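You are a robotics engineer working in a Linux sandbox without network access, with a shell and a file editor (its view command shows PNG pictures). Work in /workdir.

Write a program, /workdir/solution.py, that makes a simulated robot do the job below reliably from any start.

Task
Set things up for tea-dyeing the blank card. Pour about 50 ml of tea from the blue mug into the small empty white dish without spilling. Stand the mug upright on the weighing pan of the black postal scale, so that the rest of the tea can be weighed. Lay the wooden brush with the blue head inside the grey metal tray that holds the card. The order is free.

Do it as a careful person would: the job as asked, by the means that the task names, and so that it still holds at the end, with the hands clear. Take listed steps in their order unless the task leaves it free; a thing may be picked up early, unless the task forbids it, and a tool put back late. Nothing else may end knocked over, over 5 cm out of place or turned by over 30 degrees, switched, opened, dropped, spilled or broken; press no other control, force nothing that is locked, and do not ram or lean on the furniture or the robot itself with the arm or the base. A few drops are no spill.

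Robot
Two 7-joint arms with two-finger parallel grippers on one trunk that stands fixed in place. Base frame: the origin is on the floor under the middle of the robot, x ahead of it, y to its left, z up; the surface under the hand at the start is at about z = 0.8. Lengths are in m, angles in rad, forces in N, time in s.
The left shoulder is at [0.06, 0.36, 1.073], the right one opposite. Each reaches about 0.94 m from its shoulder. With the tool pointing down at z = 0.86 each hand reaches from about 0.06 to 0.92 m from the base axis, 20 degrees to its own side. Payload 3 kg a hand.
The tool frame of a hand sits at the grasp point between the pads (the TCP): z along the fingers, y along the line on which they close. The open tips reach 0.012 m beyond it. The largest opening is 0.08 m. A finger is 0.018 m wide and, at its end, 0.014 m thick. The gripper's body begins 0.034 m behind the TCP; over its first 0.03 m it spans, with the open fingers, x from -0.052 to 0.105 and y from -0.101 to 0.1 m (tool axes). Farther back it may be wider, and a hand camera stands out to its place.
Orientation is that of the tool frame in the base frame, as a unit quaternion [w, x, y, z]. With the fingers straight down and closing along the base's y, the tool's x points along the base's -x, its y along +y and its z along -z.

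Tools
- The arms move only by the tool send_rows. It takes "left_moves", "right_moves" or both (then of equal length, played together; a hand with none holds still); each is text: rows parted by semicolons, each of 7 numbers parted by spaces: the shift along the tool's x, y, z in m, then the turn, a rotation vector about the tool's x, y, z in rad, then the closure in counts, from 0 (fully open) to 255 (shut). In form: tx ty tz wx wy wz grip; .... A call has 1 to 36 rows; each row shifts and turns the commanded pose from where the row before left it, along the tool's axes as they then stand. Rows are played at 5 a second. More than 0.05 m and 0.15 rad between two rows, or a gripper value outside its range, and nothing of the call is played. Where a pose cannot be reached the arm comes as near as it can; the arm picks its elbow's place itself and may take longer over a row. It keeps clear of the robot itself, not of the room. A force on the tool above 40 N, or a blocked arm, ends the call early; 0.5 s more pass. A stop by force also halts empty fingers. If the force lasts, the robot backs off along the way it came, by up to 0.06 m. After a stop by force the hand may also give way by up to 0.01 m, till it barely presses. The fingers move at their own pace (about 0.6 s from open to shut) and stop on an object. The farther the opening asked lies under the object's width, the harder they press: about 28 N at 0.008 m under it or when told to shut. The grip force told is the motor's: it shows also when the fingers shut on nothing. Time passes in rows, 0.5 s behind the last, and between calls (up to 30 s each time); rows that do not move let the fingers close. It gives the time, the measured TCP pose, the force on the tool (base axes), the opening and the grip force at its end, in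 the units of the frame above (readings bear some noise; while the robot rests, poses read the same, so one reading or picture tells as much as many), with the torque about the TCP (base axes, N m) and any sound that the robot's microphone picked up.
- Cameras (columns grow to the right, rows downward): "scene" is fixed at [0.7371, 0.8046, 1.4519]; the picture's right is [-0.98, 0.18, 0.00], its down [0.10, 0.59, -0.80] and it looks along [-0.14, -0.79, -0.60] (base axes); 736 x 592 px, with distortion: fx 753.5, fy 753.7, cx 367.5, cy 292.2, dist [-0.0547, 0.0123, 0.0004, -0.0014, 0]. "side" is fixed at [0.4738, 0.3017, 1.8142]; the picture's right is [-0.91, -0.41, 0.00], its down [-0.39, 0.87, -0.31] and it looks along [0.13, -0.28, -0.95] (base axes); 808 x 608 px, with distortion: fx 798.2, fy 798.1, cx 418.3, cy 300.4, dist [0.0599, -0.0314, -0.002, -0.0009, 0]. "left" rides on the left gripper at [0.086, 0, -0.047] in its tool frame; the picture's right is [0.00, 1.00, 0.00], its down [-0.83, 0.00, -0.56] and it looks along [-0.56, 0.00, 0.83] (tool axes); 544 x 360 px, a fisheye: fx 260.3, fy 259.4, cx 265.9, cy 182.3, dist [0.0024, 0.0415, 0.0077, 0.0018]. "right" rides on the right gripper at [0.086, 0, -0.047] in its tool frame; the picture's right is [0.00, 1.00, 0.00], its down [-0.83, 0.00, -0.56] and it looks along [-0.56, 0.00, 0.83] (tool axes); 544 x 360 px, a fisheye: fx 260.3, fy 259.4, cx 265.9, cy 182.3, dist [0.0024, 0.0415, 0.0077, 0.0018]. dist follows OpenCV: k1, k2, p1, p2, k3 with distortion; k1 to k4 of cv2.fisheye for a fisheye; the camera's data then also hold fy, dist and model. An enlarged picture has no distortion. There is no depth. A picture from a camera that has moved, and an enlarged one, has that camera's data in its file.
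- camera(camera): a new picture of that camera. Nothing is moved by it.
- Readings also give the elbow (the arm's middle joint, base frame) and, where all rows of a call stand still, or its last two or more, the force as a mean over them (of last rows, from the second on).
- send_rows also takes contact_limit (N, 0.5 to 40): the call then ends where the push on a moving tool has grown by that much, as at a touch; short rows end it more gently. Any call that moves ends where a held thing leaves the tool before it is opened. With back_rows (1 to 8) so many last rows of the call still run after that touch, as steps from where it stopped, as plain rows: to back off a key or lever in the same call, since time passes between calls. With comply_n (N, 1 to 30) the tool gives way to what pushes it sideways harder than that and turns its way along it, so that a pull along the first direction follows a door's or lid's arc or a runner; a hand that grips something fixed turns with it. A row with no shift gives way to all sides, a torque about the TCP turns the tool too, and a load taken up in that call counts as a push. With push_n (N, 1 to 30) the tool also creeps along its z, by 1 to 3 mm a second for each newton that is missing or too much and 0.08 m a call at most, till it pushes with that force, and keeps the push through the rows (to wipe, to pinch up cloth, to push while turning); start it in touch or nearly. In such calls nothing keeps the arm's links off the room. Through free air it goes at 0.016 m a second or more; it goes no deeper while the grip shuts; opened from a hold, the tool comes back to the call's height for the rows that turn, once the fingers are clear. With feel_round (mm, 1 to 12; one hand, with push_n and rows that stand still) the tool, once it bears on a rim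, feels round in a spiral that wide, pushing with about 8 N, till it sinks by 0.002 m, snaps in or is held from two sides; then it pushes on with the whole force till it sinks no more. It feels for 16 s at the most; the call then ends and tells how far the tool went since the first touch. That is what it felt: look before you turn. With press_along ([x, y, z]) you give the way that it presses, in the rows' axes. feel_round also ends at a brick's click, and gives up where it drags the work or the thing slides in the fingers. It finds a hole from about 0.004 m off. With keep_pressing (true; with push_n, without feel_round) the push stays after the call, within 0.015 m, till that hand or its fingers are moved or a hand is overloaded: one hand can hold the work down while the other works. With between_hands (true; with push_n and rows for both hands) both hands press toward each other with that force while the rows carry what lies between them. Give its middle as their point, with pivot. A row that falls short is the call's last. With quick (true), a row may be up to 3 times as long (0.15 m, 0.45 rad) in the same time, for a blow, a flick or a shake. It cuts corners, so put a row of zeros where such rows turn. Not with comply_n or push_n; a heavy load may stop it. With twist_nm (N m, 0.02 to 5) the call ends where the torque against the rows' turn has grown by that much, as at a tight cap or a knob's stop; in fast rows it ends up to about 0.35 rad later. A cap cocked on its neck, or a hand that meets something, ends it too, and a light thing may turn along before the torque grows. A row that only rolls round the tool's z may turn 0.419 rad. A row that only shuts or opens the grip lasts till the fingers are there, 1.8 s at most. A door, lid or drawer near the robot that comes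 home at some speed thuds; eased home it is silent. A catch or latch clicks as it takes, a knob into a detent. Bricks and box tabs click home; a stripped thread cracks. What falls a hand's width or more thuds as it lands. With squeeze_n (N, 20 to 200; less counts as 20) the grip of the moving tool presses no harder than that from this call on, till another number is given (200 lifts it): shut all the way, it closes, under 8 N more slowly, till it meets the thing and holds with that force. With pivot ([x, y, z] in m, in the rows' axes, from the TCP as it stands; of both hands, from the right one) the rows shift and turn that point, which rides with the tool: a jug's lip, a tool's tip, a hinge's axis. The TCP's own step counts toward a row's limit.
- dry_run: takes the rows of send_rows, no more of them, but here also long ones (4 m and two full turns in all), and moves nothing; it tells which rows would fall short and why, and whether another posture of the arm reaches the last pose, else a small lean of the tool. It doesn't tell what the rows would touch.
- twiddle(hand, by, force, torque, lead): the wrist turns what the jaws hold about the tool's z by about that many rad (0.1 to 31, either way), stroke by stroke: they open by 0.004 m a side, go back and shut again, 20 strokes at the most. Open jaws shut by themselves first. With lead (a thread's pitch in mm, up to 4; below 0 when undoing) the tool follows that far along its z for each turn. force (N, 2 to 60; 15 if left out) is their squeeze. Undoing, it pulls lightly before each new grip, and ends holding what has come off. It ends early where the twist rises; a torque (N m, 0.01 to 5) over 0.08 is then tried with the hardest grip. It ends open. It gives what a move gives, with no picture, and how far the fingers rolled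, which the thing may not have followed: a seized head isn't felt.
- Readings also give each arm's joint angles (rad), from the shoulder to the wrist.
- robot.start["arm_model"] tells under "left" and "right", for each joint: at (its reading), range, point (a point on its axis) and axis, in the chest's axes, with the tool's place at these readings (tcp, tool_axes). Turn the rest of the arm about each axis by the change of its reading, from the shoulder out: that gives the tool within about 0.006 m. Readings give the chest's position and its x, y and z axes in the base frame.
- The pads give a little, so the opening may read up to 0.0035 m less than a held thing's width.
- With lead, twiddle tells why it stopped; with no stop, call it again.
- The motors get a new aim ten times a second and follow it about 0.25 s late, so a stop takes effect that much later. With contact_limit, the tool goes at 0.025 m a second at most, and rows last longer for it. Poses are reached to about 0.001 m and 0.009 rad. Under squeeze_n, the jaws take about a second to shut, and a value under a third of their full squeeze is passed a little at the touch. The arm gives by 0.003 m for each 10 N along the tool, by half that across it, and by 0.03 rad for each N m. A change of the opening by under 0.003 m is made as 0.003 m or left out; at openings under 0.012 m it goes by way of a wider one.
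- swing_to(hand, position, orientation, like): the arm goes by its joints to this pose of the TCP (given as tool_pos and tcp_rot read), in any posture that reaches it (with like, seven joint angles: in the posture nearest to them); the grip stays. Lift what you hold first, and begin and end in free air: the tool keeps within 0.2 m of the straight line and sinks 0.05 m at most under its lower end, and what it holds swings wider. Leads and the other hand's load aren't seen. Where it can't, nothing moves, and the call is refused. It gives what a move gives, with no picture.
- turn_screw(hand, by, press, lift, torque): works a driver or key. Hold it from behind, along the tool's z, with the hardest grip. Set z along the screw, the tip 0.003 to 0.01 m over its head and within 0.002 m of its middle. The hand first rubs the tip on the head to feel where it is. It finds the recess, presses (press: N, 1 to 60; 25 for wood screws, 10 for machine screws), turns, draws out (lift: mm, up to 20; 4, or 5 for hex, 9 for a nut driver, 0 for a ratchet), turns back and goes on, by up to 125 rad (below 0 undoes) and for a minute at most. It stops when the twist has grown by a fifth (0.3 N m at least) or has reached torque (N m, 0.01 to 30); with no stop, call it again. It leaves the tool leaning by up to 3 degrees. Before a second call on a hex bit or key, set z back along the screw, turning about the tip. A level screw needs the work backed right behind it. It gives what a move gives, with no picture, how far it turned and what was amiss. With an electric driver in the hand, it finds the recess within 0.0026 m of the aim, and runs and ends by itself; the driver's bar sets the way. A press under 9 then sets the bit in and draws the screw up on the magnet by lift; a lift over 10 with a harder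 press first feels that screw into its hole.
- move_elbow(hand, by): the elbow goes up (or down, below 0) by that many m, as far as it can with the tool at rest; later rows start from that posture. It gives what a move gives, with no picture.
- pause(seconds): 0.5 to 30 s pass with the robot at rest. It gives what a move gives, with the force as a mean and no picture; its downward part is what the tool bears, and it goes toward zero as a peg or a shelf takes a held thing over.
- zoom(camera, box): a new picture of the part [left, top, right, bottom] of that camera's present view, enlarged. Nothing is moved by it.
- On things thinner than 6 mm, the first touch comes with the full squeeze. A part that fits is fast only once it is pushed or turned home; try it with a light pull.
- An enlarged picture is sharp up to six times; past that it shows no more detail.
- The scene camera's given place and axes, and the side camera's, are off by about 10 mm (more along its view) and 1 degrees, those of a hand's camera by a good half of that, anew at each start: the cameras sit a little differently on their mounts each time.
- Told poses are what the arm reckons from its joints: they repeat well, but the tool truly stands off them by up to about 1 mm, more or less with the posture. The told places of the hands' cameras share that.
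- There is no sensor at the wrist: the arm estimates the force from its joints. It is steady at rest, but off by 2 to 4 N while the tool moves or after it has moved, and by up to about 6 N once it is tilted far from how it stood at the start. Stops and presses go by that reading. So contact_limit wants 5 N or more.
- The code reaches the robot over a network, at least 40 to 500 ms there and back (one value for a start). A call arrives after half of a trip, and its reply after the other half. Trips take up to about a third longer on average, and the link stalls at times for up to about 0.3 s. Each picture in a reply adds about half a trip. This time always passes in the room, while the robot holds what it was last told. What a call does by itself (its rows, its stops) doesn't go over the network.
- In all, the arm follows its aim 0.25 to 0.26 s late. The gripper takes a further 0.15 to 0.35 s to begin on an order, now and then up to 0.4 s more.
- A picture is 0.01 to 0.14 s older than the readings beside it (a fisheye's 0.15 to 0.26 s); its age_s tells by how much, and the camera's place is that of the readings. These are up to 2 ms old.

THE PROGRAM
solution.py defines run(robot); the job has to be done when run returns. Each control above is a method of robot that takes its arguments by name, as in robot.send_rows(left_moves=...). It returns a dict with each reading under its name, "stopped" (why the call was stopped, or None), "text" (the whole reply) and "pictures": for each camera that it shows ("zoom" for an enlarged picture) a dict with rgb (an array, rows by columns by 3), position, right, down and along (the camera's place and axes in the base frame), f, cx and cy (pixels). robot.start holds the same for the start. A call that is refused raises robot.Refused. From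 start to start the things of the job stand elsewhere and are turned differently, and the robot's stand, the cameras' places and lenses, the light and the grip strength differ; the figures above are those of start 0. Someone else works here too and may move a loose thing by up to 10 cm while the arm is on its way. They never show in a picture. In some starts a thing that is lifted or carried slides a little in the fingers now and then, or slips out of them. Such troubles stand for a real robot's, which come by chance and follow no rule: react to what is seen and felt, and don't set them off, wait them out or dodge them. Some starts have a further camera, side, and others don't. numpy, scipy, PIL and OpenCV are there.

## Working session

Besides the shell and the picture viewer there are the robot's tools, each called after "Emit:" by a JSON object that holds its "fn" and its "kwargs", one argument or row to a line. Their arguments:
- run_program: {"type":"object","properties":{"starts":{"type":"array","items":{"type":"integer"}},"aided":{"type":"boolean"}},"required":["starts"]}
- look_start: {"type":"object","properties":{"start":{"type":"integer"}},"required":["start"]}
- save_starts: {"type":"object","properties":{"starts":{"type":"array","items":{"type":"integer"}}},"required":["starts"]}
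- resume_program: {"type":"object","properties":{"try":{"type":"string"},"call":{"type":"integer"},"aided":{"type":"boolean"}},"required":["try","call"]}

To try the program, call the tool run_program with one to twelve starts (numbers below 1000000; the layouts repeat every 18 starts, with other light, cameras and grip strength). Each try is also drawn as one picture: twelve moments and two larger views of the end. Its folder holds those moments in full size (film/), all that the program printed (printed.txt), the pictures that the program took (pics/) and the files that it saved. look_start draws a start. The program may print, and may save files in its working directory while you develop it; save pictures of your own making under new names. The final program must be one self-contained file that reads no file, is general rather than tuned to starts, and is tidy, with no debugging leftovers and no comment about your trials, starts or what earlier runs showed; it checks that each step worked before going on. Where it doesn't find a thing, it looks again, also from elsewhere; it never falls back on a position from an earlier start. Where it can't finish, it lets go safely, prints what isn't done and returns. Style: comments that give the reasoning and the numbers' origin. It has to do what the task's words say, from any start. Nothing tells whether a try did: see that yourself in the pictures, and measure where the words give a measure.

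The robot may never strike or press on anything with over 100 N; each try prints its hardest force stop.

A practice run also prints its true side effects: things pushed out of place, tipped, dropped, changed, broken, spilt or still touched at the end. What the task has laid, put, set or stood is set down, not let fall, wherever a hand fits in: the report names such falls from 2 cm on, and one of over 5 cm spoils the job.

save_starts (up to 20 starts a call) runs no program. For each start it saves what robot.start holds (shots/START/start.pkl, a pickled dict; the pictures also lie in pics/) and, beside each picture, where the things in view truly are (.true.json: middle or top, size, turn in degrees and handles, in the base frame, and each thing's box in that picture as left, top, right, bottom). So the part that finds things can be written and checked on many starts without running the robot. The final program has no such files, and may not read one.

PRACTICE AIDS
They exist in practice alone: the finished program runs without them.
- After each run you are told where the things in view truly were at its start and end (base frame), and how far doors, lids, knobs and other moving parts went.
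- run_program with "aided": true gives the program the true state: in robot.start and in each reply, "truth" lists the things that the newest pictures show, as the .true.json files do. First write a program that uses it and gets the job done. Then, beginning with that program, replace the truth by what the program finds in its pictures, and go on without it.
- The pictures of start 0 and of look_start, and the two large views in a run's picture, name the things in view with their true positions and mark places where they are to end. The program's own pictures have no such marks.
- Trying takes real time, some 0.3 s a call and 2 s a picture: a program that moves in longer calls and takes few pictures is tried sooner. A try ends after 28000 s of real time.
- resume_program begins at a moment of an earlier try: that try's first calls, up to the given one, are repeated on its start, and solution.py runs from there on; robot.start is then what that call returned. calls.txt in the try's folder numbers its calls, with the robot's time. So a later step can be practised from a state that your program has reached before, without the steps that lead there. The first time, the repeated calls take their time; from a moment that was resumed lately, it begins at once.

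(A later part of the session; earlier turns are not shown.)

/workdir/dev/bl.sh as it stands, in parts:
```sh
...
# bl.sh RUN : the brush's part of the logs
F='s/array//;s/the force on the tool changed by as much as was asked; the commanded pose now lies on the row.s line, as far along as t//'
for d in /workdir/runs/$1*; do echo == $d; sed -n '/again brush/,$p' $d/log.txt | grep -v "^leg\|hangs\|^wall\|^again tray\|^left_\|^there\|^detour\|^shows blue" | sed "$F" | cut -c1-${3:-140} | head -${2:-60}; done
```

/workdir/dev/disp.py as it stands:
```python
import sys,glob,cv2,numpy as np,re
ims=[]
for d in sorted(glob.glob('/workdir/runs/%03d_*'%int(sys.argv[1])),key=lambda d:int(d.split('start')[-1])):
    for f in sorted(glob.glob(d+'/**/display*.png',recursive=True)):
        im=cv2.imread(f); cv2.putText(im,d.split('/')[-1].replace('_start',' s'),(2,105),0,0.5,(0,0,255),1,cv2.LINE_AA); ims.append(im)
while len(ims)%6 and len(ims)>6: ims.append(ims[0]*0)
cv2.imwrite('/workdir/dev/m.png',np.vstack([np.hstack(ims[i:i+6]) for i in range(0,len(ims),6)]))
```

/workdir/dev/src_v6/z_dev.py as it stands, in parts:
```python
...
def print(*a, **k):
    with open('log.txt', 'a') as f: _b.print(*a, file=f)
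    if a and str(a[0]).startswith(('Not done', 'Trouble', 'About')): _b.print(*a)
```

Emit:
{"fn": "run_program", "kwargs": {
  "starts": [9000,9001,9002,9003,9004,9005,9006,9007,9008]
}}

```text
start 9000: the program ran to its end; ended at 156 s after 107 calls; force stops 0; side effects: none; picture: runs/044_start9000/film.png
truly, at the start (base frame, m): mug middle [0.818, 0.122, 0.847], turned 172.0 degrees; dye dish middle [0.579, 0.077, 0.815], turned 157.0 degrees; postal scale pan top [0.676, 0.27, 0.818], turned -90.0 degrees; paste brush middle [0.86, -0.074, 0.806], turned 66.0 degrees; dyeing tray top [0.63, -0.087, 0.802], turned 3.0 degrees; postal scale tare button middle [0.572, 0.215, 0.819], slid to -0.0 (shut 0.0, open 0.002); postal scale middle [0.658, 0.27, 0.809], turned -90.0 degrees; sponge middle [0.59, -0.3, 0.816]; wax pellet middle [0.629, 0.451, 0.805], turned -39.0 degrees; dyeing tray middle [0.63, -0.087, 0.807], turned 3.0 degrees; blank dyeing card middle [0.63, -0.087, 0.802], turned 6.0 degrees; wax pellet middle [0.651, 0.454, 0.805], turned 29.0 degrees; wax pellet middle [0.632, 0.473, 0.805], turned -56.0 degrees; bee seal die middle [0.55, 0.56, 0.844], turned -90.0 degrees; wax pellet middle [0.649, 0.474, 0.805], turned 12.0 degrees; wax pellet middle [0.669, 0.456, 0.805], turned 97.0 degrees
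truly, at the end (base frame, m): mug middle [0.66, 0.264, 0.865], turned -175.0 degrees; dye dish middle [0.579, 0.077, 0.815], turned 157.0 degrees; postal scale pan top [0.676, 0.27, 0.818], turned -90.0 degrees; paste brush middle [0.635, -0.093, 0.808], turned -23.0 degrees; dyeing tray top [0.63, -0.087, 0.802], turned 3.0 degrees; bee seal die middle [0.55, 0.56, 0.844], turned -90.0 degrees; sponge middle [0.59, -0.3, 0.816]; wax pellet middle [0.629, 0.451, 0.805], turned -39.0 degrees; wax pellet middle [0.632, 0.473, 0.805], turned -56.0 degrees; wax pellet middle [0.633, 0.492, 0.805], turned -73.0 degrees; wax pellet middle [0.649, 0.474, 0.805], turned 12.0 degrees; wax pellet middle [0.647, 0.489, 0.805], turned -5.0 degrees; wax pellet middle [0.651, 0.454, 0.805], turned 29.0 degrees; wax pellet middle [0.647, 0.504, 0.805], turned -22.0 degrees; wax pellet tray middle [0.65, 0.48, 0.806], turned -90.0 degrees; stone tile middle [0.56, 0.67, 0.804], turned -90.0 degrees
truly, parts that move: postal scale tare button slides from 0 (shut) to 2 (open) mm: -0 at the start, -0 to -0 on the way, -0 at the end; spray bottle trigger turns from 0 (shut) to 20 (open) degrees: -0 at the start, -0 to -0 on the way, -0 at the end; right supply cupboard door turns from 0 (shut) to 108 (open) degrees: 0 at the start, 0 to 0 on the way, 0 at the end

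start 9001: the program ran to its end; ended at 151 s after 96 calls; force stops 0; side effects: none; picture: runs/044_start9001/film.png
truly, at the start (base frame, m): mug middle [0.811, 0.073, 0.847], turned 141.0 degrees; dye dish middle [0.547, 0.121, 0.815], turned -163.0 degrees; postal scale pan top [0.578, 0.276, 0.818], turned -90.0 degrees; paste brush middle [0.77, -0.126, 0.806], turned -97.0 degrees; dyeing tray top [0.569, -0.109, 0.802], turned -97.0 degrees; spray bottle trigger middle [0.78, -0.264, 0.98], turned to -0.0 degrees (shut 0.0, open 20.0); spray bottle middle [0.78, -0.295, 0.912], turned -90.0 degrees; dyeing tray middle [0.569, -0.109, 0.807], turned -97.0 degrees; blank dyeing card middle [0.569, -0.109, 0.802], turned -94.0 degrees; postal scale tare button middle [0.474, 0.221, 0.819], slid to -0.0 (shut 0.0, open 0.002); postal scale middle [0.56, 0.276, 0.809], turned -90.0 degrees; sponge middle [0.54, -0.35, 0.816]; wax pellet middle [0.579, 0.401, 0.805], turned -39.0 degrees; wax pellet middle [0.601, 0.404, 0.805], turned 29.0 degrees; wax pellet middle [0.581, 0.423, 0.805], turned -56.0 degrees; bee seal die middle [0.5, 0.51, 0.844], turned -90.0 degrees
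truly, at the end (base frame, m): mug middle [0.56, 0.285, 0.865], turned 144.0 degrees; dye dish middle [0.547, 0.121, 0.815], turned -163.0 degrees; postal scale pan top [0.578, 0.276, 0.818], turned -90.0 degrees; paste brush middle [0.561, -0.107, 0.808], turned -122.0 degrees; dyeing tray top [0.569, -0.109, 0.802], turned -97.0 degrees; bee seal die middle [0.5, 0.51, 0.844], turned -90.0 degrees; sponge middle [0.54, -0.35, 0.816]; wax pellet middle [0.579, 0.401, 0.805], turned -39.0 degrees; stone tile middle [0.51, 0.62, 0.804], turned -90.0 degrees; wax pellet middle [0.599, 0.424, 0.805], turned 12.0 degrees; wax pellet tray middle [0.6, 0.43, 0.806], turned -90.0 degrees; wax pellet middle [0.601, 0.404, 0.805], turned 29.0 degrees; postal scale tare button middle [0.474, 0.221, 0.819], slid to -0.0 (shut 0.0, open 0.002); wax pellet middle [0.622, 0.455, 0.805], turned 46.0 degrees; wax pellet middle [0.622, 0.436, 0.805], turned 63.0 degrees; wax pellet middle [0.621, 0.422, 0.805], turned 80.0 degrees
truly, parts that move: spray bottle trigger turns from 0 (shut) to 20 (open) degrees: -0 at the start, -0 to -0 on the way, -0 at the end; postal scale tare button slides from 0 (shut) to 2 (open) mm: -0 at the start, -0 to -0 on the way, -0 at the end; right supply cupboard door turns from 0 (shut) to 108 (open) degrees: 0 at the start, 0 to 0 on the way, 0 at the end

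start 9002: the program ran to its end; ended at 159 s after 109 calls; force stops 0; side effects: none; picture: runs/044_start9002/film.png
truly, at the start (base frame, m): mug middle [0.824, 0.06, 0.847], turned -66.0 degrees; dye dish middle [0.629, 0.007, 0.815], turned 94.0 degrees; postal scale pan top [0.615, 0.17, 0.818], turned -90.0 degrees; paste brush middle [0.801, -0.206, 0.806], turned -74.0 degrees; dyeing tray top [0.545, -0.185, 0.802], turned 83.0 degrees; sponge middle [0.54, -0.4, 0.816]; postal scale middle [0.597, 0.17, 0.809], turned -90.0 degrees; dyeing tray middle [0.545, -0.185, 0.807], turned 83.0 degrees; blank dyeing card middle [0.545, -0.185, 0.802], turned 86.0 degrees; wax warmer plug middle [0.878, 0.41, 0.93], turned -90.0 degrees; postal scale tare button middle [0.511, 0.115, 0.819], slid to -0.0 (shut 0.0, open 0.002); paste tin middle [0.827, 0.25, 0.811], turned -90.0 degrees; spray bottle trigger middle [0.817, -0.369, 0.98], turned to -0.0 degrees (shut 0.0, open 20.0); wax pellet middle [0.619, 0.356, 0.805], turned 97.0 degrees; wax pellet middle [0.601, 0.354, 0.805], turned 29.0 degrees; wax pellet middle [0.579, 0.351, 0.805], turned -39.0 degrees
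truly, at the end (base frame, m): mug middle [0.621, 0.155, 0.865], turned -60.0 degrees; dye dish middle [0.629, 0.007, 0.815], turned 94.0 degrees; postal scale pan top [0.615, 0.17, 0.818], turned -90.0 degrees; paste brush middle [0.544, -0.181, 0.808], turned 58.0 degrees; dyeing tray top [0.545, -0.185, 0.802], turned 83.0 degrees; bee seal die middle [0.5, 0.46, 0.844], turned -90.0 degrees; sponge middle [0.54, -0.4, 0.816]; stone tile middle [0.51, 0.57, 0.804], turned -90.0 degrees; dyeing tray middle [0.545, -0.185, 0.807], turned 83.0 degrees; blank dyeing card middle [0.546, -0.185, 0.802], turned 86.0 degrees; wax pellet tray middle [0.6, 0.38, 0.806], turned -90.0 degrees; wax pellet middle [0.601, 0.354, 0.805], turned 29.0 degrees; wax warmer switch middle [0.639, 0.51, 0.822], turned to 8.0 degrees (shut 8.0, open -8.0); wax pellet middle [0.619, 0.356, 0.805], turned 97.0 degrees; melting spoon middle [0.7, 0.569, 0.852], turned -90.0 degrees; wax warmer middle [0.687, 0.553, 0.826], turned -90.0 degrees
truly, parts that move: postal scale tare button slides from 0 (shut) to 2 (open) mm: -0 at the start, -0 to -0 on the way, -0 at the end; spray bottle trigger turns from 0 (shut) to 20 (open) degrees: -0 at the start, -0 to -0 on the way, -0 at the end; right supply cupboard door turns from 0 (shut) to 108 (open) degrees: 0 at the start, 0 to 0 on the way, 0 at the end; wax warmer switch turns from 8 (shut) to -8 (open) degrees: 8 at the start, 8 to 8 on the way, 8 at the end

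start 9003: the program ran to its end; ended at 231 s after 165 calls; force stops 0; side effects: none; picture: runs/044_start9003/film.png
truly, at the start (base frame, m): mug middle [0.801, 0.057, 0.847], turned -19.0 degrees; dye dish middle [0.58, 0.134, 0.815], turned -90.0 degrees; postal scale pan top [0.628, 0.274, 0.818], turned -90.0 degrees; paste brush middle [0.833, -0.129, 0.806], turned 156.0 degrees; dyeing tray top [0.61, -0.046, 0.802], turned -90.0 degrees; postal scale tare button middle [0.524, 0.219, 0.819], slid to -0.0 (shut 0.0, open 0.002); postal scale middle [0.61, 0.274, 0.809], turned -90.0 degrees; dyeing tray middle [0.61, -0.046, 0.807], turned -90.0 degrees; blank dyeing card middle [0.61, -0.046, 0.802], turned -87.0 degrees; spray bottle trigger middle [0.83, -0.266, 0.98], turned to -0.0 degrees (shut 0.0, open 20.0); sponge middle [0.59, -0.35, 0.816]; wax pellet middle [0.629, 0.401, 0.805], turned -39.0 degrees; bee seal die middle [0.55, 0.51, 0.844], turned -90.0 degrees; wax pellet middle [0.631, 0.423, 0.805], turned -56.0 degrees; wax pellet middle [0.651, 0.404, 0.805], turned 29.0 degrees; wax pellet middle [0.649, 0.424, 0.805], turned 12.0 degrees
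truly, at the end (base frame, m): mug middle [0.642, 0.263, 0.865], turned -32.0 degrees; dye dish middle [0.58, 0.134, 0.815], turned -90.0 degrees; postal scale pan top [0.628, 0.274, 0.818], turned -90.0 degrees; paste brush middle [0.604, -0.059, 0.817], turned -122.0 degrees; dyeing tray top [0.61, -0.046, 0.802], turned -90.0 degrees; bee seal die middle [0.55, 0.51, 0.844], turned -90.0 degrees; sponge middle [0.59, -0.35, 0.816]; stone tile middle [0.56, 0.62, 0.804], turned -90.0 degrees; wax pellet middle [0.631, 0.423, 0.805], turned -56.0 degrees; wax pellet middle [0.633, 0.442, 0.805], turned -73.0 degrees; wax pellet middle [0.629, 0.401, 0.805], turned -39.0 degrees; wax pellet middle [0.634, 0.457, 0.805], turned -90.0 degrees; postal scale tare button middle [0.524, 0.219, 0.819], slid to -0.0 (shut 0.0, open 0.002); wax pellet middle [0.647, 0.454, 0.805], turned -22.0 degrees; wax pellet middle [0.647, 0.439, 0.805], turned -5.0 degrees; wax pellet middle [0.649, 0.424, 0.805], turned 12.0 degrees
truly, parts that move: postal scale tare button slides from 0 (shut) to 2 (open) mm: -0 at the start, -0 to -0 on the way, -0 at the end; spray bottle trigger turns from 0 (shut) to 20 (open) degrees: -0 at the start, -0 to -0 on the way, -0 at the end; right supply cupboard door turns from 0 (shut) to 108 (open) degrees: 0 at the start, 0 to 0 on the way, 0 at the end
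Trouble: neither hand can take hold of the brush

start 9004: the program ran to its end; ended at 154 s after 95 calls; force stops 0; side effects: none; picture: runs/044_start9004/film.png
truly, at the start (base frame, m): mug middle [0.81, -0.167, 0.847], turned 153.0 degrees; dye dish middle [0.53, 0.045, 0.815], turned -90.0 degrees; postal scale pan top [0.578, 0.185, 0.818], turned -90.0 degrees; paste brush middle [0.71, -0.215, 0.806], turned -90.0 degrees; dyeing tray top [0.56, -0.135, 0.802], turned -90.0 degrees; sponge middle [0.54, -0.35, 0.816]; spray bottle trigger middle [0.78, -0.354, 0.98], turned to -0.0 degrees (shut 0.0, open 20.0); spray bottle middle [0.78, -0.385, 0.912], turned -90.0 degrees; dyeing tray middle [0.56, -0.135, 0.807], turned -90.0 degrees; blank dyeing card middle [0.56, -0.135, 0.802], turned -87.0 degrees; postal scale middle [0.56, 0.185, 0.809], turned -90.0 degrees; postal scale tare button middle [0.474, 0.13, 0.819], slid to -0.0 (shut 0.0, open 0.002); wax pellet middle [0.579, 0.401, 0.805], turned -39.0 degrees; wax pellet middle [0.601, 0.404, 0.805], turned 29.0 degrees; wax pellet middle [0.619, 0.406, 0.805], turned 97.0 degrees; wax pellet middle [0.581, 0.423, 0.805], turned -56.0 degrees
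truly, at the end (base frame, m): mug middle [0.569, 0.182, 0.865], turned -160.0 degrees; dye dish middle [0.53, 0.045, 0.815], turned -90.0 degrees; postal scale pan top [0.578, 0.185, 0.818], turned -90.0 degrees; paste brush middle [0.562, -0.144, 0.808], turned -65.0 degrees; dyeing tray top [0.56, -0.135, 0.802], turned -90.0 degrees; bee seal die middle [0.5, 0.51, 0.844], turned -90.0 degrees; sponge middle [0.54, -0.35, 0.816]; wax pellet middle [0.581, 0.423, 0.805], turned -56.0 degrees; wax pellet middle [0.583, 0.442, 0.805], turned -73.0 degrees; wax pellet middle [0.579, 0.401, 0.805], turned -39.0 degrees; stone tile middle [0.51, 0.62, 0.804], turned -90.0 degrees; wax pellet middle [0.597, 0.439, 0.805], turned -5.0 degrees; wax pellet middle [0.599, 0.424, 0.805], turned 12.0 degrees; wax pellet tray middle [0.6, 0.43, 0.806], turned -90.0 degrees; wax pellet middle [0.601, 0.404, 0.805], turned 29.0 degrees; wax pellet middle [0.622, 0.455, 0.805], turned 46.0 degrees
truly, parts that move: spray bottle trigger turns from 0 (shut) to 20 (open) degrees: -0 at the start, -0 to -0 on the way, -0 at the end; postal scale tare button slides from 0 (shut) to 2 (open) mm: -0 at the start, -0 to -0 on the way, -0 at the end; right supply cupboard door turns from 0 (shut) to 108 (open) degrees: 0 at the start, 0 to 0 on the way, 0 at the end

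start 9005: the program ran to its end; ended at 151 s after 99 calls; force stops 0; side effects: none; picture: runs/044_start9005/film.png
truly, at the start (base frame, m): mug middle [0.732, 0.075, 0.847], turned 96.0 degrees; dye dish middle [0.48, 0.136, 0.815], turned -90.0 degrees; postal scale pan top [0.528, 0.276, 0.818], turned -90.0 degrees; paste brush middle [0.728, -0.109, 0.806], turned 9.0 degrees; dyeing tray top [0.51, -0.044, 0.802], turned -90.0 degrees; spray bottle trigger middle [0.73, -0.264, 0.98], turned to -0.0 degrees (shut 0.0, open 20.0); postal scale middle [0.51, 0.276, 0.809], turned -90.0 degrees; postal scale tare button middle [0.424, 0.221, 0.819], slid to -0.0 (shut 0.0, open 0.002); wax pellet middle [0.529, 0.401, 0.805], turned -39.0 degrees; wax pellet middle [0.551, 0.404, 0.805], turned 29.0 degrees; wax pellet middle [0.569, 0.406, 0.805], turned 97.0 degrees; wax pellet middle [0.571, 0.422, 0.805], turned 80.0 degrees; wax pellet middle [0.549, 0.424, 0.805], turned 12.0 degrees; wax pellet middle [0.531, 0.423, 0.805], turned -56.0 degrees; wax pellet tray middle [0.55, 0.43, 0.806], turned -90.0 degrees; wax pellet middle [0.572, 0.436, 0.805], turned 63.0 degrees
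truly, at the end (base frame, m): mug middle [0.507, 0.284, 0.865], turned 143.0 degrees; dye dish middle [0.48, 0.136, 0.815], turned -90.0 degrees; postal scale pan top [0.528, 0.276, 0.818], turned -90.0 degrees; paste brush middle [0.508, -0.045, 0.808], turned -65.0 degrees; dyeing tray top [0.51, -0.044, 0.802], turned -90.0 degrees; bee seal die middle [0.45, 0.51, 0.844], turned -90.0 degrees; sponge middle [0.49, -0.35, 0.816]; wax pellet middle [0.533, 0.442, 0.805], turned -73.0 degrees; wax pellet middle [0.531, 0.423, 0.805], turned -56.0 degrees; wax pellet middle [0.534, 0.457, 0.805], turned -90.0 degrees; wax pellet middle [0.529, 0.401, 0.805], turned -39.0 degrees; wax pellet middle [0.549, 0.424, 0.805], turned 12.0 degrees; wax pellet tray middle [0.55, 0.43, 0.806], turned -90.0 degrees; wax pellet middle [0.551, 0.404, 0.805], turned 29.0 degrees; stone tile middle [0.46, 0.62, 0.804], turned -90.0 degrees; postal scale middle [0.51, 0.276, 0.809], turned -90.0 degrees
truly, parts that move: spray bottle trigger turns from 0 (shut) to 20 (open) degrees: -0 at the start, -0 to -0 on the way, -0 at the end; postal scale tare button slides from 0 (shut) to 2 (open) mm: -0 at the start, -0 to -0 on the way, -0 at the end; right supply cupboard door turns from 0 (shut) to 108 (open) degrees: 0 at the start, 0 to 0 on the way, 0 at the end

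start 9006: the program ran to its end; ended at 164 s after 113 calls; force stops 0; side effects: none; picture: runs/044_start9006/film.png
truly, at the start (base frame, m): mug middle [0.813, -0.008, 0.847], turned -162.0 degrees; dye dish middle [0.53, 0.018, 0.815], turned -90.0 degrees; postal scale pan top [0.578, 0.158, 0.818], turned -90.0 degrees; paste brush middle [0.764, -0.216, 0.806], turned -57.0 degrees; dyeing tray top [0.56, -0.162, 0.802], turned -90.0 degrees; dyeing tray middle [0.56, -0.162, 0.807], turned -90.0 degrees; blank dyeing card middle [0.56, -0.162, 0.802], turned -87.0 degrees; sponge middle [0.54, -0.35, 0.816]; spray bottle trigger middle [0.78, -0.382, 0.98], turned to -0.0 degrees (shut 0.0, open 20.0); postal scale middle [0.56, 0.158, 0.809], turned -90.0 degrees; postal scale tare button middle [0.474, 0.103, 0.819], slid to -0.0 (shut 0.0, open 0.002); spray bottle middle [0.78, -0.413, 0.912], turned -90.0 degrees; wax pellet middle [0.579, 0.401, 0.805], turned -39.0 degrees; wax pellet middle [0.601, 0.404, 0.805], turned 29.0 degrees; wax pellet middle [0.619, 0.406, 0.805], turned 97.0 degrees; wax pellet middle [0.581, 0.423, 0.805], turned -56.0 degrees
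truly, at the end (base frame, m): mug middle [0.566, 0.144, 0.865], turned -128.0 degrees; dye dish middle [0.53, 0.018, 0.815], turned -90.0 degrees; postal scale pan top [0.578, 0.158, 0.818], turned -90.0 degrees; paste brush middle [0.562, -0.152, 0.808], turned 65.0 degrees; dyeing tray top [0.56, -0.162, 0.802], turned -90.0 degrees; bee seal die middle [0.5, 0.51, 0.844], turned -90.0 degrees; sponge middle [0.54, -0.35, 0.816]; stone tile middle [0.51, 0.62, 0.804], turned -90.0 degrees; wax pellet tray middle [0.6, 0.43, 0.806], turned -90.0 degrees; dyeing tray middle [0.56, -0.162, 0.807], turned -90.0 degrees; blank dyeing card middle [0.56, -0.162, 0.802], turned -87.0 degrees; wax warmer switch middle [0.639, 0.56, 0.822], turned to 8.0 degrees (shut 8.0, open -8.0); spray bottle trigger middle [0.78, -0.382, 0.98], turned to -0.0 degrees (shut 0.0, open 20.0); melting spoon middle [0.7, 0.618, 0.852], turned -90.0 degrees
truly, parts that move: spray bottle trigger turns from 0 (shut) to 20 (open) degrees: -0 at the start, -0 to -0 on the way, -0 at the end; postal scale tare button slides from 0 (shut) to 2 (open) mm: -0 at the start, -0 to -0 on the way, -0 at the end; wax warmer switch turns from 8 (shut) to -8 (open) degrees: 8 at the start, 8 to 8 on the way, 8 at the end; right supply cupboard door turns from 0 (shut) to 108 (open) degrees: 0 at the start, 0 to 0 on the way, 0 at the end; left supply cupboard door turns from 0 (shut) to 108 (open) degrees: 0 at the start, 0 to 0 on the way, 0 at the end

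start 9007: the program ran to its end; ended at 199 s after 136 calls; force stops 0; side effects: none; picture: runs/044_start9007/film.png
truly, at the start (base frame, m): mug middle [0.782, 0.076, 0.847], turned 79.0 degrees; dye dish middle [0.554, 0.13, 0.815], turned -90.0 degrees; postal scale pan top [0.602, 0.27, 0.818], turned -90.0 degrees; paste brush middle [0.788, -0.117, 0.806], turned 120.0 degrees; dyeing tray top [0.584, -0.05, 0.802], turned -90.0 degrees; spray bottle trigger middle [0.804, -0.269, 0.98], turned to -0.0 degrees (shut 0.0, open 20.0); postal scale tare button middle [0.498, 0.215, 0.819], slid to -0.0 (shut 0.0, open 0.002); postal scale middle [0.584, 0.27, 0.809], turned -90.0 degrees; sponge middle [0.54, -0.3, 0.816]; spray bottle middle [0.804, -0.3, 0.912], turned -90.0 degrees; wax pellet middle [0.601, 0.454, 0.805], turned 29.0 degrees; dyeing tray middle [0.584, -0.05, 0.807], turned -90.0 degrees; blank dyeing card middle [0.584, -0.05, 0.802], turned -87.0 degrees; wax pellet middle [0.619, 0.456, 0.805], turned 97.0 degrees; wax pellet middle [0.582, 0.473, 0.805], turned -56.0 degrees; wax pellet middle [0.599, 0.474, 0.805], turned 12.0 degrees
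truly, at the end (base frame, m): mug middle [0.585, 0.276, 0.865], turned 144.0 degrees; dye dish middle [0.554, 0.13, 0.815], turned -90.0 degrees; postal scale pan top [0.602, 0.27, 0.818], turned -90.0 degrees; paste brush middle [0.573, -0.043, 0.808], turned 114.0 degrees; dyeing tray top [0.584, -0.05, 0.802], turned -90.0 degrees; bee seal die middle [0.5, 0.56, 0.844], turned -90.0 degrees; sponge middle [0.54, -0.3, 0.816]; wax pellet tray middle [0.6, 0.48, 0.806], turned -90.0 degrees; postal scale tare button middle [0.498, 0.215, 0.819], slid to -0.0 (shut 0.0, open 0.002); stone tile middle [0.51, 0.67, 0.804], turned -90.0 degrees; postal scale middle [0.584, 0.27, 0.809], turned -90.0 degrees; wax warmer switch middle [0.639, 0.61, 0.822], turned to 8.0 degrees (shut 8.0, open -8.0); spray bottle trigger middle [0.804, -0.269, 0.98], turned to -0.0 degrees (shut 0.0, open 20.0)
truly, parts that move: spray bottle trigger turns from 0 (shut) to 20 (open) degrees: -0 at the start, -0 to -0 on the way, -0 at the end; postal scale tare button slides from 0 (shut) to 2 (open) mm: -0 at the start, -0 to -0 on the way, -0 at the end; right supply cupboard door turns from 0 (shut) to 108 (open) degrees: 0 at the start, 0 to 0 on the way, 0 at the end; wax warmer switch turns from 8 (shut) to -8 (open) degrees: 8 at the start, 8 to 8 on the way, 8 at the end

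start 9008: the program ran to its end; ended at 144 s after 91 calls; force stops 0; side effects: none; picture: runs/044_start9008/film.png
truly, at the start (base frame, m): mug middle [0.756, 0.221, 0.847], turned -22.0 degrees; dye dish middle [0.53, 0.129, 0.815], turned -90.0 degrees; postal scale pan top [0.578, 0.269, 0.818], turned -90.0 degrees; paste brush middle [0.6, -0.255, 0.806], turned 178.0 degrees; dyeing tray top [0.679, -0.058, 0.802], turned 2.0 degrees; postal scale tare button middle [0.474, 0.214, 0.819], slid to -0.0 (shut 0.0, open 0.002); postal scale middle [0.56, 0.269, 0.809], turned -90.0 degrees; spray bottle trigger middle [0.78, -0.27, 0.98], turned to -0.0 degrees (shut 0.0, open 20.0); wax pellet middle [0.579, 0.401, 0.805], turned -39.0 degrees; wax pellet middle [0.601, 0.404, 0.805], turned 29.0 degrees; wax pellet middle [0.581, 0.423, 0.805], turned -56.0 degrees; wax pellet middle [0.619, 0.406, 0.805], turned 97.0 degrees; wax pellet middle [0.599, 0.424, 0.805], turned 12.0 degrees; wax pellet middle [0.621, 0.422, 0.805], turned 80.0 degrees; wax pellet tray middle [0.6, 0.43, 0.806], turned -90.0 degrees; wax pellet middle [0.583, 0.442, 0.805], turned -73.0 degrees
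truly, at the end (base frame, m): mug middle [0.591, 0.259, 0.865], turned -34.0 degrees; dye dish middle [0.53, 0.129, 0.815], turned -90.0 degrees; postal scale pan top [0.578, 0.269, 0.818], turned -90.0 degrees; paste brush middle [0.676, -0.056, 0.808], turned 156.0 degrees; dyeing tray top [0.679, -0.058, 0.802], turned 2.0 degrees; bee seal die middle [0.5, 0.51, 0.844], turned -90.0 degrees; sponge middle [0.54, -0.35, 0.816]; wax pellet middle [0.581, 0.423, 0.805], turned -56.0 degrees; wax pellet middle [0.579, 0.401, 0.805], turned -39.0 degrees; stone tile middle [0.51, 0.62, 0.804], turned -90.0 degrees; wax pellet middle [0.597, 0.454, 0.805], turned -22.0 degrees; wax pellet middle [0.599, 0.424, 0.805], turned 12.0 degrees; wax pellet tray middle [0.6, 0.43, 0.806], turned -90.0 degrees; wax pellet middle [0.601, 0.404, 0.805], turned 29.0 degrees; postal scale tare button middle [0.474, 0.214, 0.819], slid to -0.0 (shut 0.0, open 0.002); wax pellet middle [0.622, 0.455, 0.805], turned 46.0 degrees
truly, parts that move: postal scale tare button slides from 0 (shut) to 2 (open) mm: -0 at the start, -0 to -0 on the way, -0 at the end; spray bottle trigger turns from 0 (shut) to 20 (open) degrees: -0 at the start, -0 to -0 on the way, -0 at the end; right supply cupboard door turns from 0 (shut) to 108 (open) degrees: 0 at the start, 0 to 0 on the way, 0 at the end
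```

```bash
cd /workdir/dev && python3 sm.py 44; sed -n '/again brush/,$p' ../runs/044_start9003/log.txt | cut -c1-190 | sed 's/the force on the tool changed by as much as was asked; the commanded pose now lies on the row.s line, as far along as t//'; python3 disp.py 044
```

```text
9000 d.64/1.0 S d.76/1.0 d.8/1.0 am v182.0/0.0 Pl z-16 ... d.85/0.71 POUR .. t0.9 x am v137.6/44.3 as ab SLIDE x ab w24:1.0 b24:0.97 x Gr(0.55)159 ....... t0.81 x at laid0.0131 S-d
9001 d.66/1.0 S d.64/1.0 d.48/0.48 am v177.3/0.0 d.02/1.0 Pl z-16 ... d.43/0.18 d.74/1.0 POUR .. t0.74 x am v124.7/52.6 as ab w19:1.0 b12:1.0 x Gr(2.2)162 .... t0.72 x at laid0.0126 S-d
9002 d.68/1.0 S d.73/1.0 d.79/1.0 am v176.4/0.0 Pl z-17 .. d.75/0.62 POUR .. t0.89 x am v122.8/53.6 as ab SLIDE x ab w24:1.0 b24:0.98 x Gr(0.81)16 ......... t0.8 x at laid0.015 S-d
9003 d.71/1.0 S d.61/1.0 d.84/1.0 am v179.2/0.0 Pl z-15 .. z-14 d.77/0.66 POUR .. t0.87 x am v127.5/51.7 as ab w24:0.0 ab ab TROUBLE: S-d ab w24:1.0 b24:1.0 x Gr(1.85)216 x ab w24:1.0 b24:1.0 x Gr(1.77)218 x ab w24:1.0 b24:1.0 x Gr(1.75)216 x . at laid-0.1996 ab w24:1.0 b24:1.0 Gr(0.91)084 ...... t0.75 x at laid0.0169 S-d
9004 d.56/1.0 S d.65/1.0 d.79/1.0 am v180.1/0.0 Pr z-17 .... d.28/0.86 d.0/0.0 d.73/0.87 POUR . z-12 t0.86 x am v126.5/53.6 as ab w24:1.0 b24:1.0 x Gr(0.72)162 .... t0.87 x at laid0.0115 S-d
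9005 d.74/1.0 S d.6/1.0 d.75/0.56 am v179.2/0.0 Pl z-14 ... z-12 d.46/0.13 d.67/1.0 POUR .. t0.84 x am v132.1/47.1 as ab w24:1.0 b24:1.0 x Gr(0.68)163 ...... t0.83 x at laid0.0176 S-d
9006 d.7/1.0 S d.85/1.0 d.78/1.0 am v179.2/0.0 Pr z-15 ... d.44/0.17 d.8/1.0 POUR . t0.65 x am v131.2/48.0 as ab w24:0.0 DETOUR ab ab w24:1.0 b24:0.97 x Gr(0.88)165 ......... t0.8 x at laid0.0092 S-d
9007 d.76/1.0 S d.67/1.0 d.83/0.74 am v178.3/0.0 Pl z-15 ... d.42/0.18 d.68/1.0 POUR .. t0.84 x am v128.4/49.9 as ab w24:1.0 b24:1.0 x Gr(1.17)226 x . ab w24:1.0 b24:1.0 x Gr(0.99)225 x . at laid-0.1826 ab w24:1.0 b23:1.0 Gr(0.82)178 MISSED .... t0.81 x at laid0.0116 S-d
9008 d.66/1.0 S d.73/1.0 d.81/1.0 am v180.1/0.0 Pl z-16 ... d.76/0.61 POUR .. t0.83 x am v132.1/48.0 as ab w24:1.0 b1:1.0 x Gr(0.42)158 .... t0.67 x at laid0.0175 S-d
again brush (array([ 0.8383, -0.1329,  0.808 ]), 156, 1.87)
grasp right 0.74 [ 0.815 -0.123  0.813] yaw -24 pitch 0.1 0.048 along 0.025
shows wood 24 0.0
again brush (array([ 0.8118, -0.2073,  0.808 ]), 165, 1.87)
again brush (array([ 0.8148, -0.2076,  0.808 ]), 164, 1.87)
Trouble: neither hand can take hold of the brush
wall 0.930 scale (0.610 0.272 0) tray (0.608 -0.048 -90) dish None mug (0.625 0.269 -28) brush (0.816 -0.207 165) ['purple(0.829 -0.302 0)', 'green(0.591 -0.349 0)', 'red(0.701 0.579 0)', 't
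again brush (array([ 0.8146, -0.2074,  0.808 ]), 164, 1.87)
grasp right 1.85 [ 0.79  -0.201  0.815] yaw -26 pitch 0.3 0.052 along 0.025
shows wood 24 1.0
shows blue 24 1.0
stopped right 113.9 stopped in row 9 (right hand):  [ 0.7906 -0.2004  0
touch [0.0001 0.0005 0.0012] 0.006 [-1.7, 0.2, -1.2]
shut 0.0216
  lies [ 2. -1.  0.] 5.0 0.25
stopped right 118.0 stopped in row 3 (right hand): the held thing left the tool; the commanded pose is now the measured one [ 0.7905 -0.2003  0.8286] [-2.5, 0.5, -1.6]
lay [ 0.7905 -0.2003  0.8286] 0.0 [-2.5, 0.5, -1.6]
again brush (array([ 0.8115, -0.2086,  0.808 ]), 158, 1.86)
grasp right 1.77 [ 0.788 -0.199  0.815] yaw -22 pitch 0.3 0.048 along 0.025
shows wood 24 1.0
shows blue 24 1.0
stopped right 132.9 stopped in row 9 (right hand):  [ 0.7888 -0.1998  0
touch [0.0004 0.0001 0.0013] 0.006 [-0.7, 0.2, -1.9]
shut 0.0218
  lies [ 1.  -0.5  0. ] 0.0 0.28
stopped right 137.2 stopped in row 3 (right hand): the held thing left the tool; the commanded pose is now the measured one [ 0.7886 -0.1994  0.8285] [-1.3, 0.6, -2.1]
lay [ 0.7886 -0.1994  0.8285] 0.0 [-1.3, 0.6, -2.1]
again brush (array([ 0.8107, -0.2087,  0.808 ]), 159, 1.86)
grasp right 1.75 [ 0.787 -0.2    0.815] yaw -21 pitch 0.3 0.048 along 0.025
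shows wood 24 1.0
shows blue 24 1.0
stopped right 151.9 stopped in row 9 (right hand):  [ 0.7879 -0.2001  0
touch [ 0.0008 -0.0008  0.0012] 0.006 [0.0, -0.8, -1.1]
shut 0.0216
  lies [3. 0. 0.] 1.0 0.28
stopped right 157.7 stopped in row 7 (right hand): the held thing left the tool; the commanded pose is now the measured one [ 0.7578 -0.182   0.8509] [-1.0, 0.3, -1.5]
leg 157.7 0.056 [ 0.758 -0.182  0.851] 0.0
lay [ 0.7578 -0.182   0.8509] 0.0 [-1.0, 0.3, -1.5]
again tray (array([ 0.608, -0.054,  0.814]), -90, 0.8)
laid [ 0.7928 -0.1905  0.808 ] 173 -0.1996
again brush (array([ 0.7832, -0.189 ,  0.808 ]), 172, 1.86)
space [ 0.7814 -0.1881  0.8127] 172 ends [1. 9.]
grasp right 0.91 [ 0.757 -0.185  0.82 ] yaw -8 pitch 0.26 0.048 along 0.025
shows wood 24 1.0
shows blue 24 1.0
touch [ 0.      0.0004 -0.0053] 0.006 [-2.0, 0.6, -1.4]
shut 0.0084
  lies [-1.  2.  0.] 6.5 -0.38
leg 185.9 0.053 [ 0.728 -0.167  0.851] 0.0082
  hangs 185.9 [0. 0. 6.] [21.  3.] -0.24 -21 0.0082
leg 188.3 0.053 [ 0.7   -0.15   0.862] 0.0082
  hangs 188.3 [0. 0. 5.] [20.  3.] -0.23 -21 0.0082
leg 190.4 0.053 [ 0.672 -0.132  0.863] 0.0082
  hangs 190.4 [-2.  0.  6.] [24. -2.] -0.25 -24 0.0082
leg 192.4 0.053 [ 0.645 -0.115  0.866] 0.0082
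  hangs 192.4 [2. 0. 6.] [23. -3.] -0.26 -24 0.0082
leg 194.6 0.053 [ 0.621 -0.096  0.866] 0.0082
  hangs 194.6 [2. 0. 6.] [22.  1.] -0.25 -23 0.0082
leg 196.7 0.053 [ 0.596 -0.076  0.865] 0.0082
  hangs 196.7 [0. 0. 3.] [19.  3.] -0.26 -22 0.0082
there [0.004 0.008 0.   ] 0.75 [0.004 0.008 0.   ] 0.75
stopped right 204.9 stopped in row 35 (right hand): the force on the tool changed by as much as was asked; the commanded pose now lies on the row's line, as far along as  [ 0.5952 -0.0751  0
lay [ 0.5952 -0.0751  0.8172] 0.0082 [-1.4, -0.4, -1.4]
again tray (array([ 0.608, -0.05 ,  0.814]), -90, 0.82)
laid [ 0.6155 -0.0552  0.808 ] -120 0.0169
wall 0.930 scale (0.608 0.272 0) tray (0.608 -0.048 -89) dish None mug (0.630 0.273 -36) brush (0.610 -0.064 -119) ['purple(0.829 -0.302 0)', 'green(0.591 -0.349 0)', 'red(0.701 0.580 0)', '
```

View /workdir/runs/044_start9003/film.png

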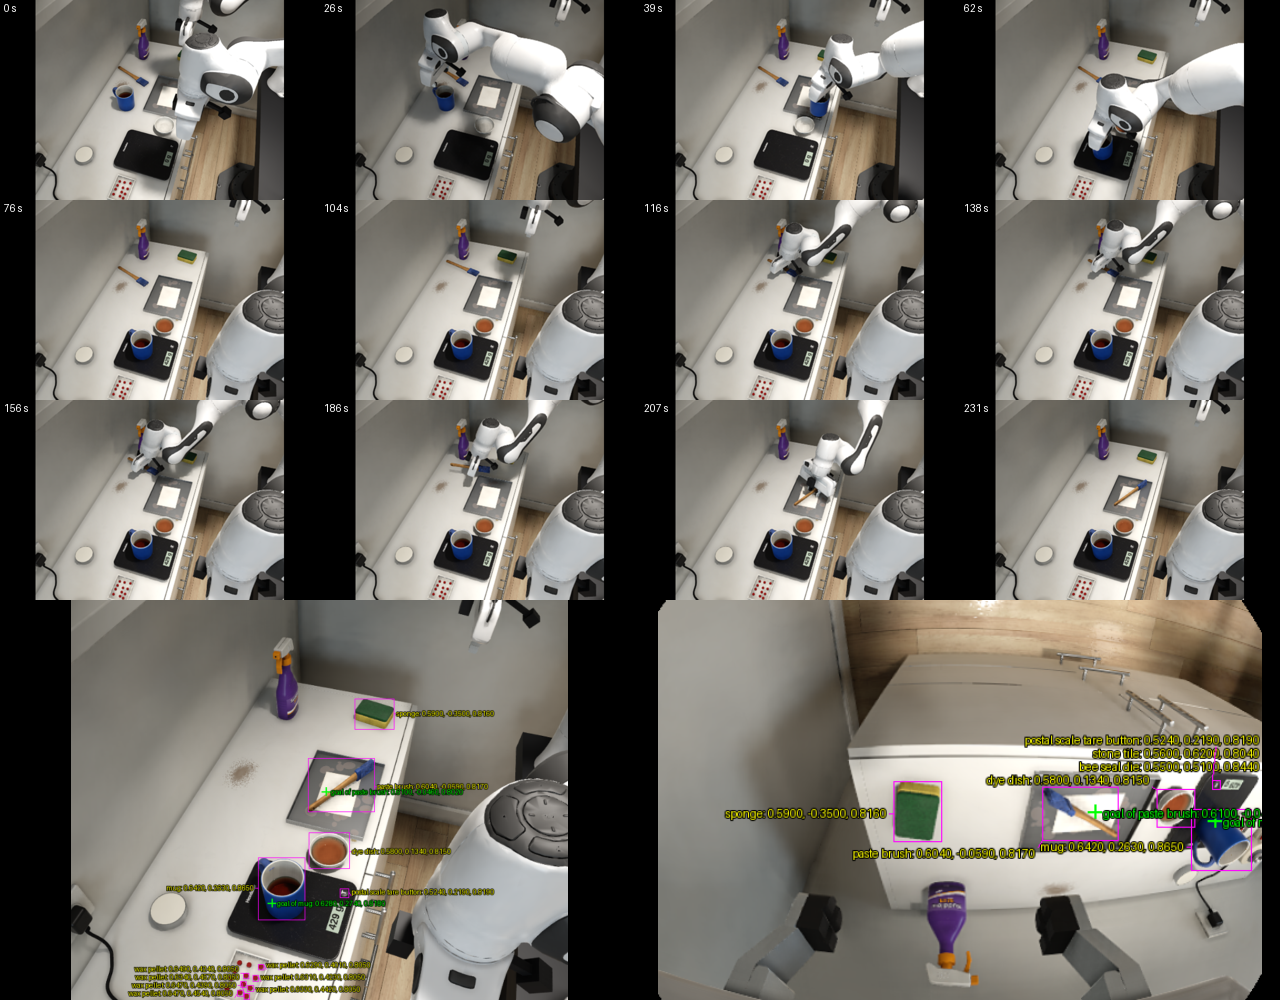

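```bash
cd /workdir/dev && cat > t30.py <<'E'
import glob,re
rows=[]
for f in sorted(glob.glob('/workdir/runs/0[34]*/log.txt')):
    L=open(f).read().splitlines(); g=None
    for i,l in enumerate(L):
        if l.startswith('grasp'): g=l
        if l.startswith('shut') and g:
            w=float(l.split()[1]); legs=0; out='?'
            for m in L[i+1:]:
                if m.startswith('leg'): legs+=1
                if 'held thing left' in m: out='LEFT'; break
                if m.startswith('lay'): out='ok' if float(re.findall(r'\] ([\d.]+)',m)[0])>0.007 else 'LEFT'; break
                if m.startswith('again'): out='nogrip'; break
            a=re.findall(r'along ([-\d.]+)',g); p=re.findall(r'pitch ([-\d.]+)',g)
            rows.append((float(a[0]) if a else 9,float(p[0]) if p else 9,w,out,legs,f.split('/')[3]))
for r in sorted(rows):
    if r[0]<9: print(*r)
E
python3 t30.py | awk '{k=$1" "$4; c[k]++} END{for(k in c) print k, c[k]}' | sort -n; python3 t30.py | awk '$1>0.01 || $4!="ok"'; sed -n '/again brush/,$p' ../runs/044_start9007/log.txt | cut -c1-150 | grep -v "^leg\|^shows"
```

```text
-0.07 LEFT 1
-0.07 ok 6
-0.04 LEFT 2
-0.04 ok 4
-0.015 LEFT 8
-0.015 ok 14
0.005 LEFT 7
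0.005 ok 6
0.025 LEFT 11
0.025 ok 5
-0.07 0.1 0.0168 LEFT 1 037_start7
-0.04 0.0 0.0158 LEFT 8 037_start8
-0.04 0.0 0.016 LEFT 1 039_start4
-0.015 0.0 0.0158 LEFT 3 042_start12
-0.015 0.0 0.0162 LEFT 3 040_start4
-0.015 0.0 0.0162 LEFT 3 042_start15
-0.015 0.0 0.0163 LEFT 3 042_start9
-0.015 0.0 0.0163 LEFT 6 038_start9
-0.015 0.0 0.0164 LEFT 0 043_start7215
-0.015 0.0 0.0165 LEFT 8 039_start15
-0.015 0.0 0.0168 LEFT 10 039_start5
0.005 0.0 0.0198 LEFT 0 042_start15
0.005 0.1 0.019 LEFT 0 039_start13
0.005 0.1 0.019 LEFT 7 042_start13
0.005 0.1 0.0192 LEFT 14 037_start16
0.005 0.1 0.0201 LEFT 4 038_start1
0.005 0.2 0.0196 LEFT 3 037_start4
0.005 0.2 0.0196 LEFT 3 038_start4
0.025 0.0 0.023 LEFT 18 039_start13
0.025 0.0 0.0232 LEFT 2 042_start1
0.025 0.0 0.0232 LEFT 21 037_start10
0.025 0.07 0.023 ok 3 037_start7
0.025 0.1 0.0223 ok 3 043_start5408
0.025 0.1 0.0231 LEFT 0 039_start13
0.025 0.12 0.0235 ok 4 039_start5
0.025 0.2 0.0225 LEFT 4 042_start7
0.025 0.26 0.0084 ok 6 044_start9003
0.025 0.3 0.0216 LEFT 0 044_start9003
0.025 0.3 0.0216 LEFT 0 044_start9003
0.025 0.3 0.0218 LEFT 0 044_start9003
0.025 0.3 0.022 LEFT 8 037_start7
0.025 0.3 0.0223 ok 7 043_start7213
0.025 0.3 0.0225 LEFT 0 044_start9007
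0.025 0.3 0.0226 LEFT 0 044_start9007
again brush (array([ 0.7887, -0.1198,  0.808 ]), 119, 1.86)
grasp right 1.17 [ 0.776 -0.098  0.815] yaw -51 pitch 0.3 0.052 along 0.025
stopped right 96.1 stopped in row 9 (right hand): the force on the tool changed by as much as was asked; the commanded pose now lies on the row's line
touch [-0.0006  0.0001 -0.    ] 0.006 [1.1, 1.2, -1.3]
shut 0.0226
  lies [-1.  0.  0.] -5.0 0.23
stopped right 102.2 stopped in row 5 (right hand): the held thing left the tool; the commanded pose is now the measured one [ 0.7586 -0.0946  0.8381] 
lay [ 0.7586 -0.0946  0.8381] 0.0 [1.3, 1.1, -0.1]
again brush (array([ 0.7858, -0.1181,  0.808 ]), 124, 1.86)
grasp right 0.99 [ 0.772 -0.098  0.815] yaw -56 pitch 0.3 0.048 along 0.025
stopped right 120.7 stopped in row 9 (right hand): the force on the tool changed by as much as was asked; the commanded pose now lies on the row's lin
touch [-0.0003 -0.0002 -0.0002] 0.006 [0.9, 0.1, -1.0]
shut 0.0225
  lies [ 4.  -0.5  0. ] 0.5 0.24
stopped right 127.1 stopped in row 7 (right hand): the held thing left the tool; the commanded pose is now the measured one [ 0.7423 -0.0931  0.8505] 
lay [ 0.7423 -0.0931  0.8505] 0.0 [1.5, 0.5, -0.7]
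again tray (array([ 0.58 , -0.054,  0.814]), -90, 0.81)
laid [ 0.7678 -0.1152  0.808 ] 140 -0.1826
again brush (array([ 0.766 , -0.1113,  0.808 ]), 140, 1.87)
space [ 0.7658 -0.1116  0.8088] 141 ends [0. 2.]
grasp right 0.82 [ 0.762 -0.108  0.814] yaw -39 pitch 0.09 0.045 along 0.005
touch [ 0.0005 -0.0003 -0.0016] 0.006 [-0.2, 1.1, 4.4]
shut 0.0178
  lies [-6.  0.  0.] 0.0 0.11
missed right 154.4 [ 0.762 -0.11   0.825] [-0.0011 -0.0001 -0.0035 -0.0006 -0.0019  0.0019] t: 154.4
left_tool_pos: [0.3795, 0.4496, 1.1201]
left_tcp_rot: [0.049, -0.002, 0.999, 0.0]
left_wrist_force: [0.0, -1.4, 0.4]
left_moment: [0.23, 0.03, 0.04]
left_grip_width: 0.08
left_grip_force: 0.1
  hangs 156.9 [2. 0. 5.] [-2.  0.] 0.19 1 0.0178
  hangs 159.1 [ 2.  0. -1.] [1. 0.] 0.14 -3 0.0178
  hangs 161.2 [0. 0. 1.] [-1.  0.] 0.14 0 0.0171
  hangs 163.4 [0. 0. 3.] [-3.  0.] 0.13 -3 0.0171
there [ 0.004 -0.002  0.   ] 0.81 [ 0.004 -0.002  0.   ] 0.81
stopped right 169.9 stopped in row 25 (right hand): the force on the tool changed by as much as was asked; the commanded pose now lies on the row's li
lay [ 0.5767 -0.0446  0.8163] 0.017 [1.8, 0.9, -1.7]
again tray (array([ 0.58 , -0.054,  0.814]), -90, 0.84)
space [ 0.5764 -0.047   0.808 ] 114 ends [0. 0.]
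laid [ 0.5764 -0.047   0.808 ] 114 0.0116
wall 0.878 scale (0.580 0.268 1) tray (0.580 -0.050 -90) dish None mug (0.599 0.266 148) brush (0.575 -0.047 114) ['purple(0.797 -0.301 0)', 'green(0.
```

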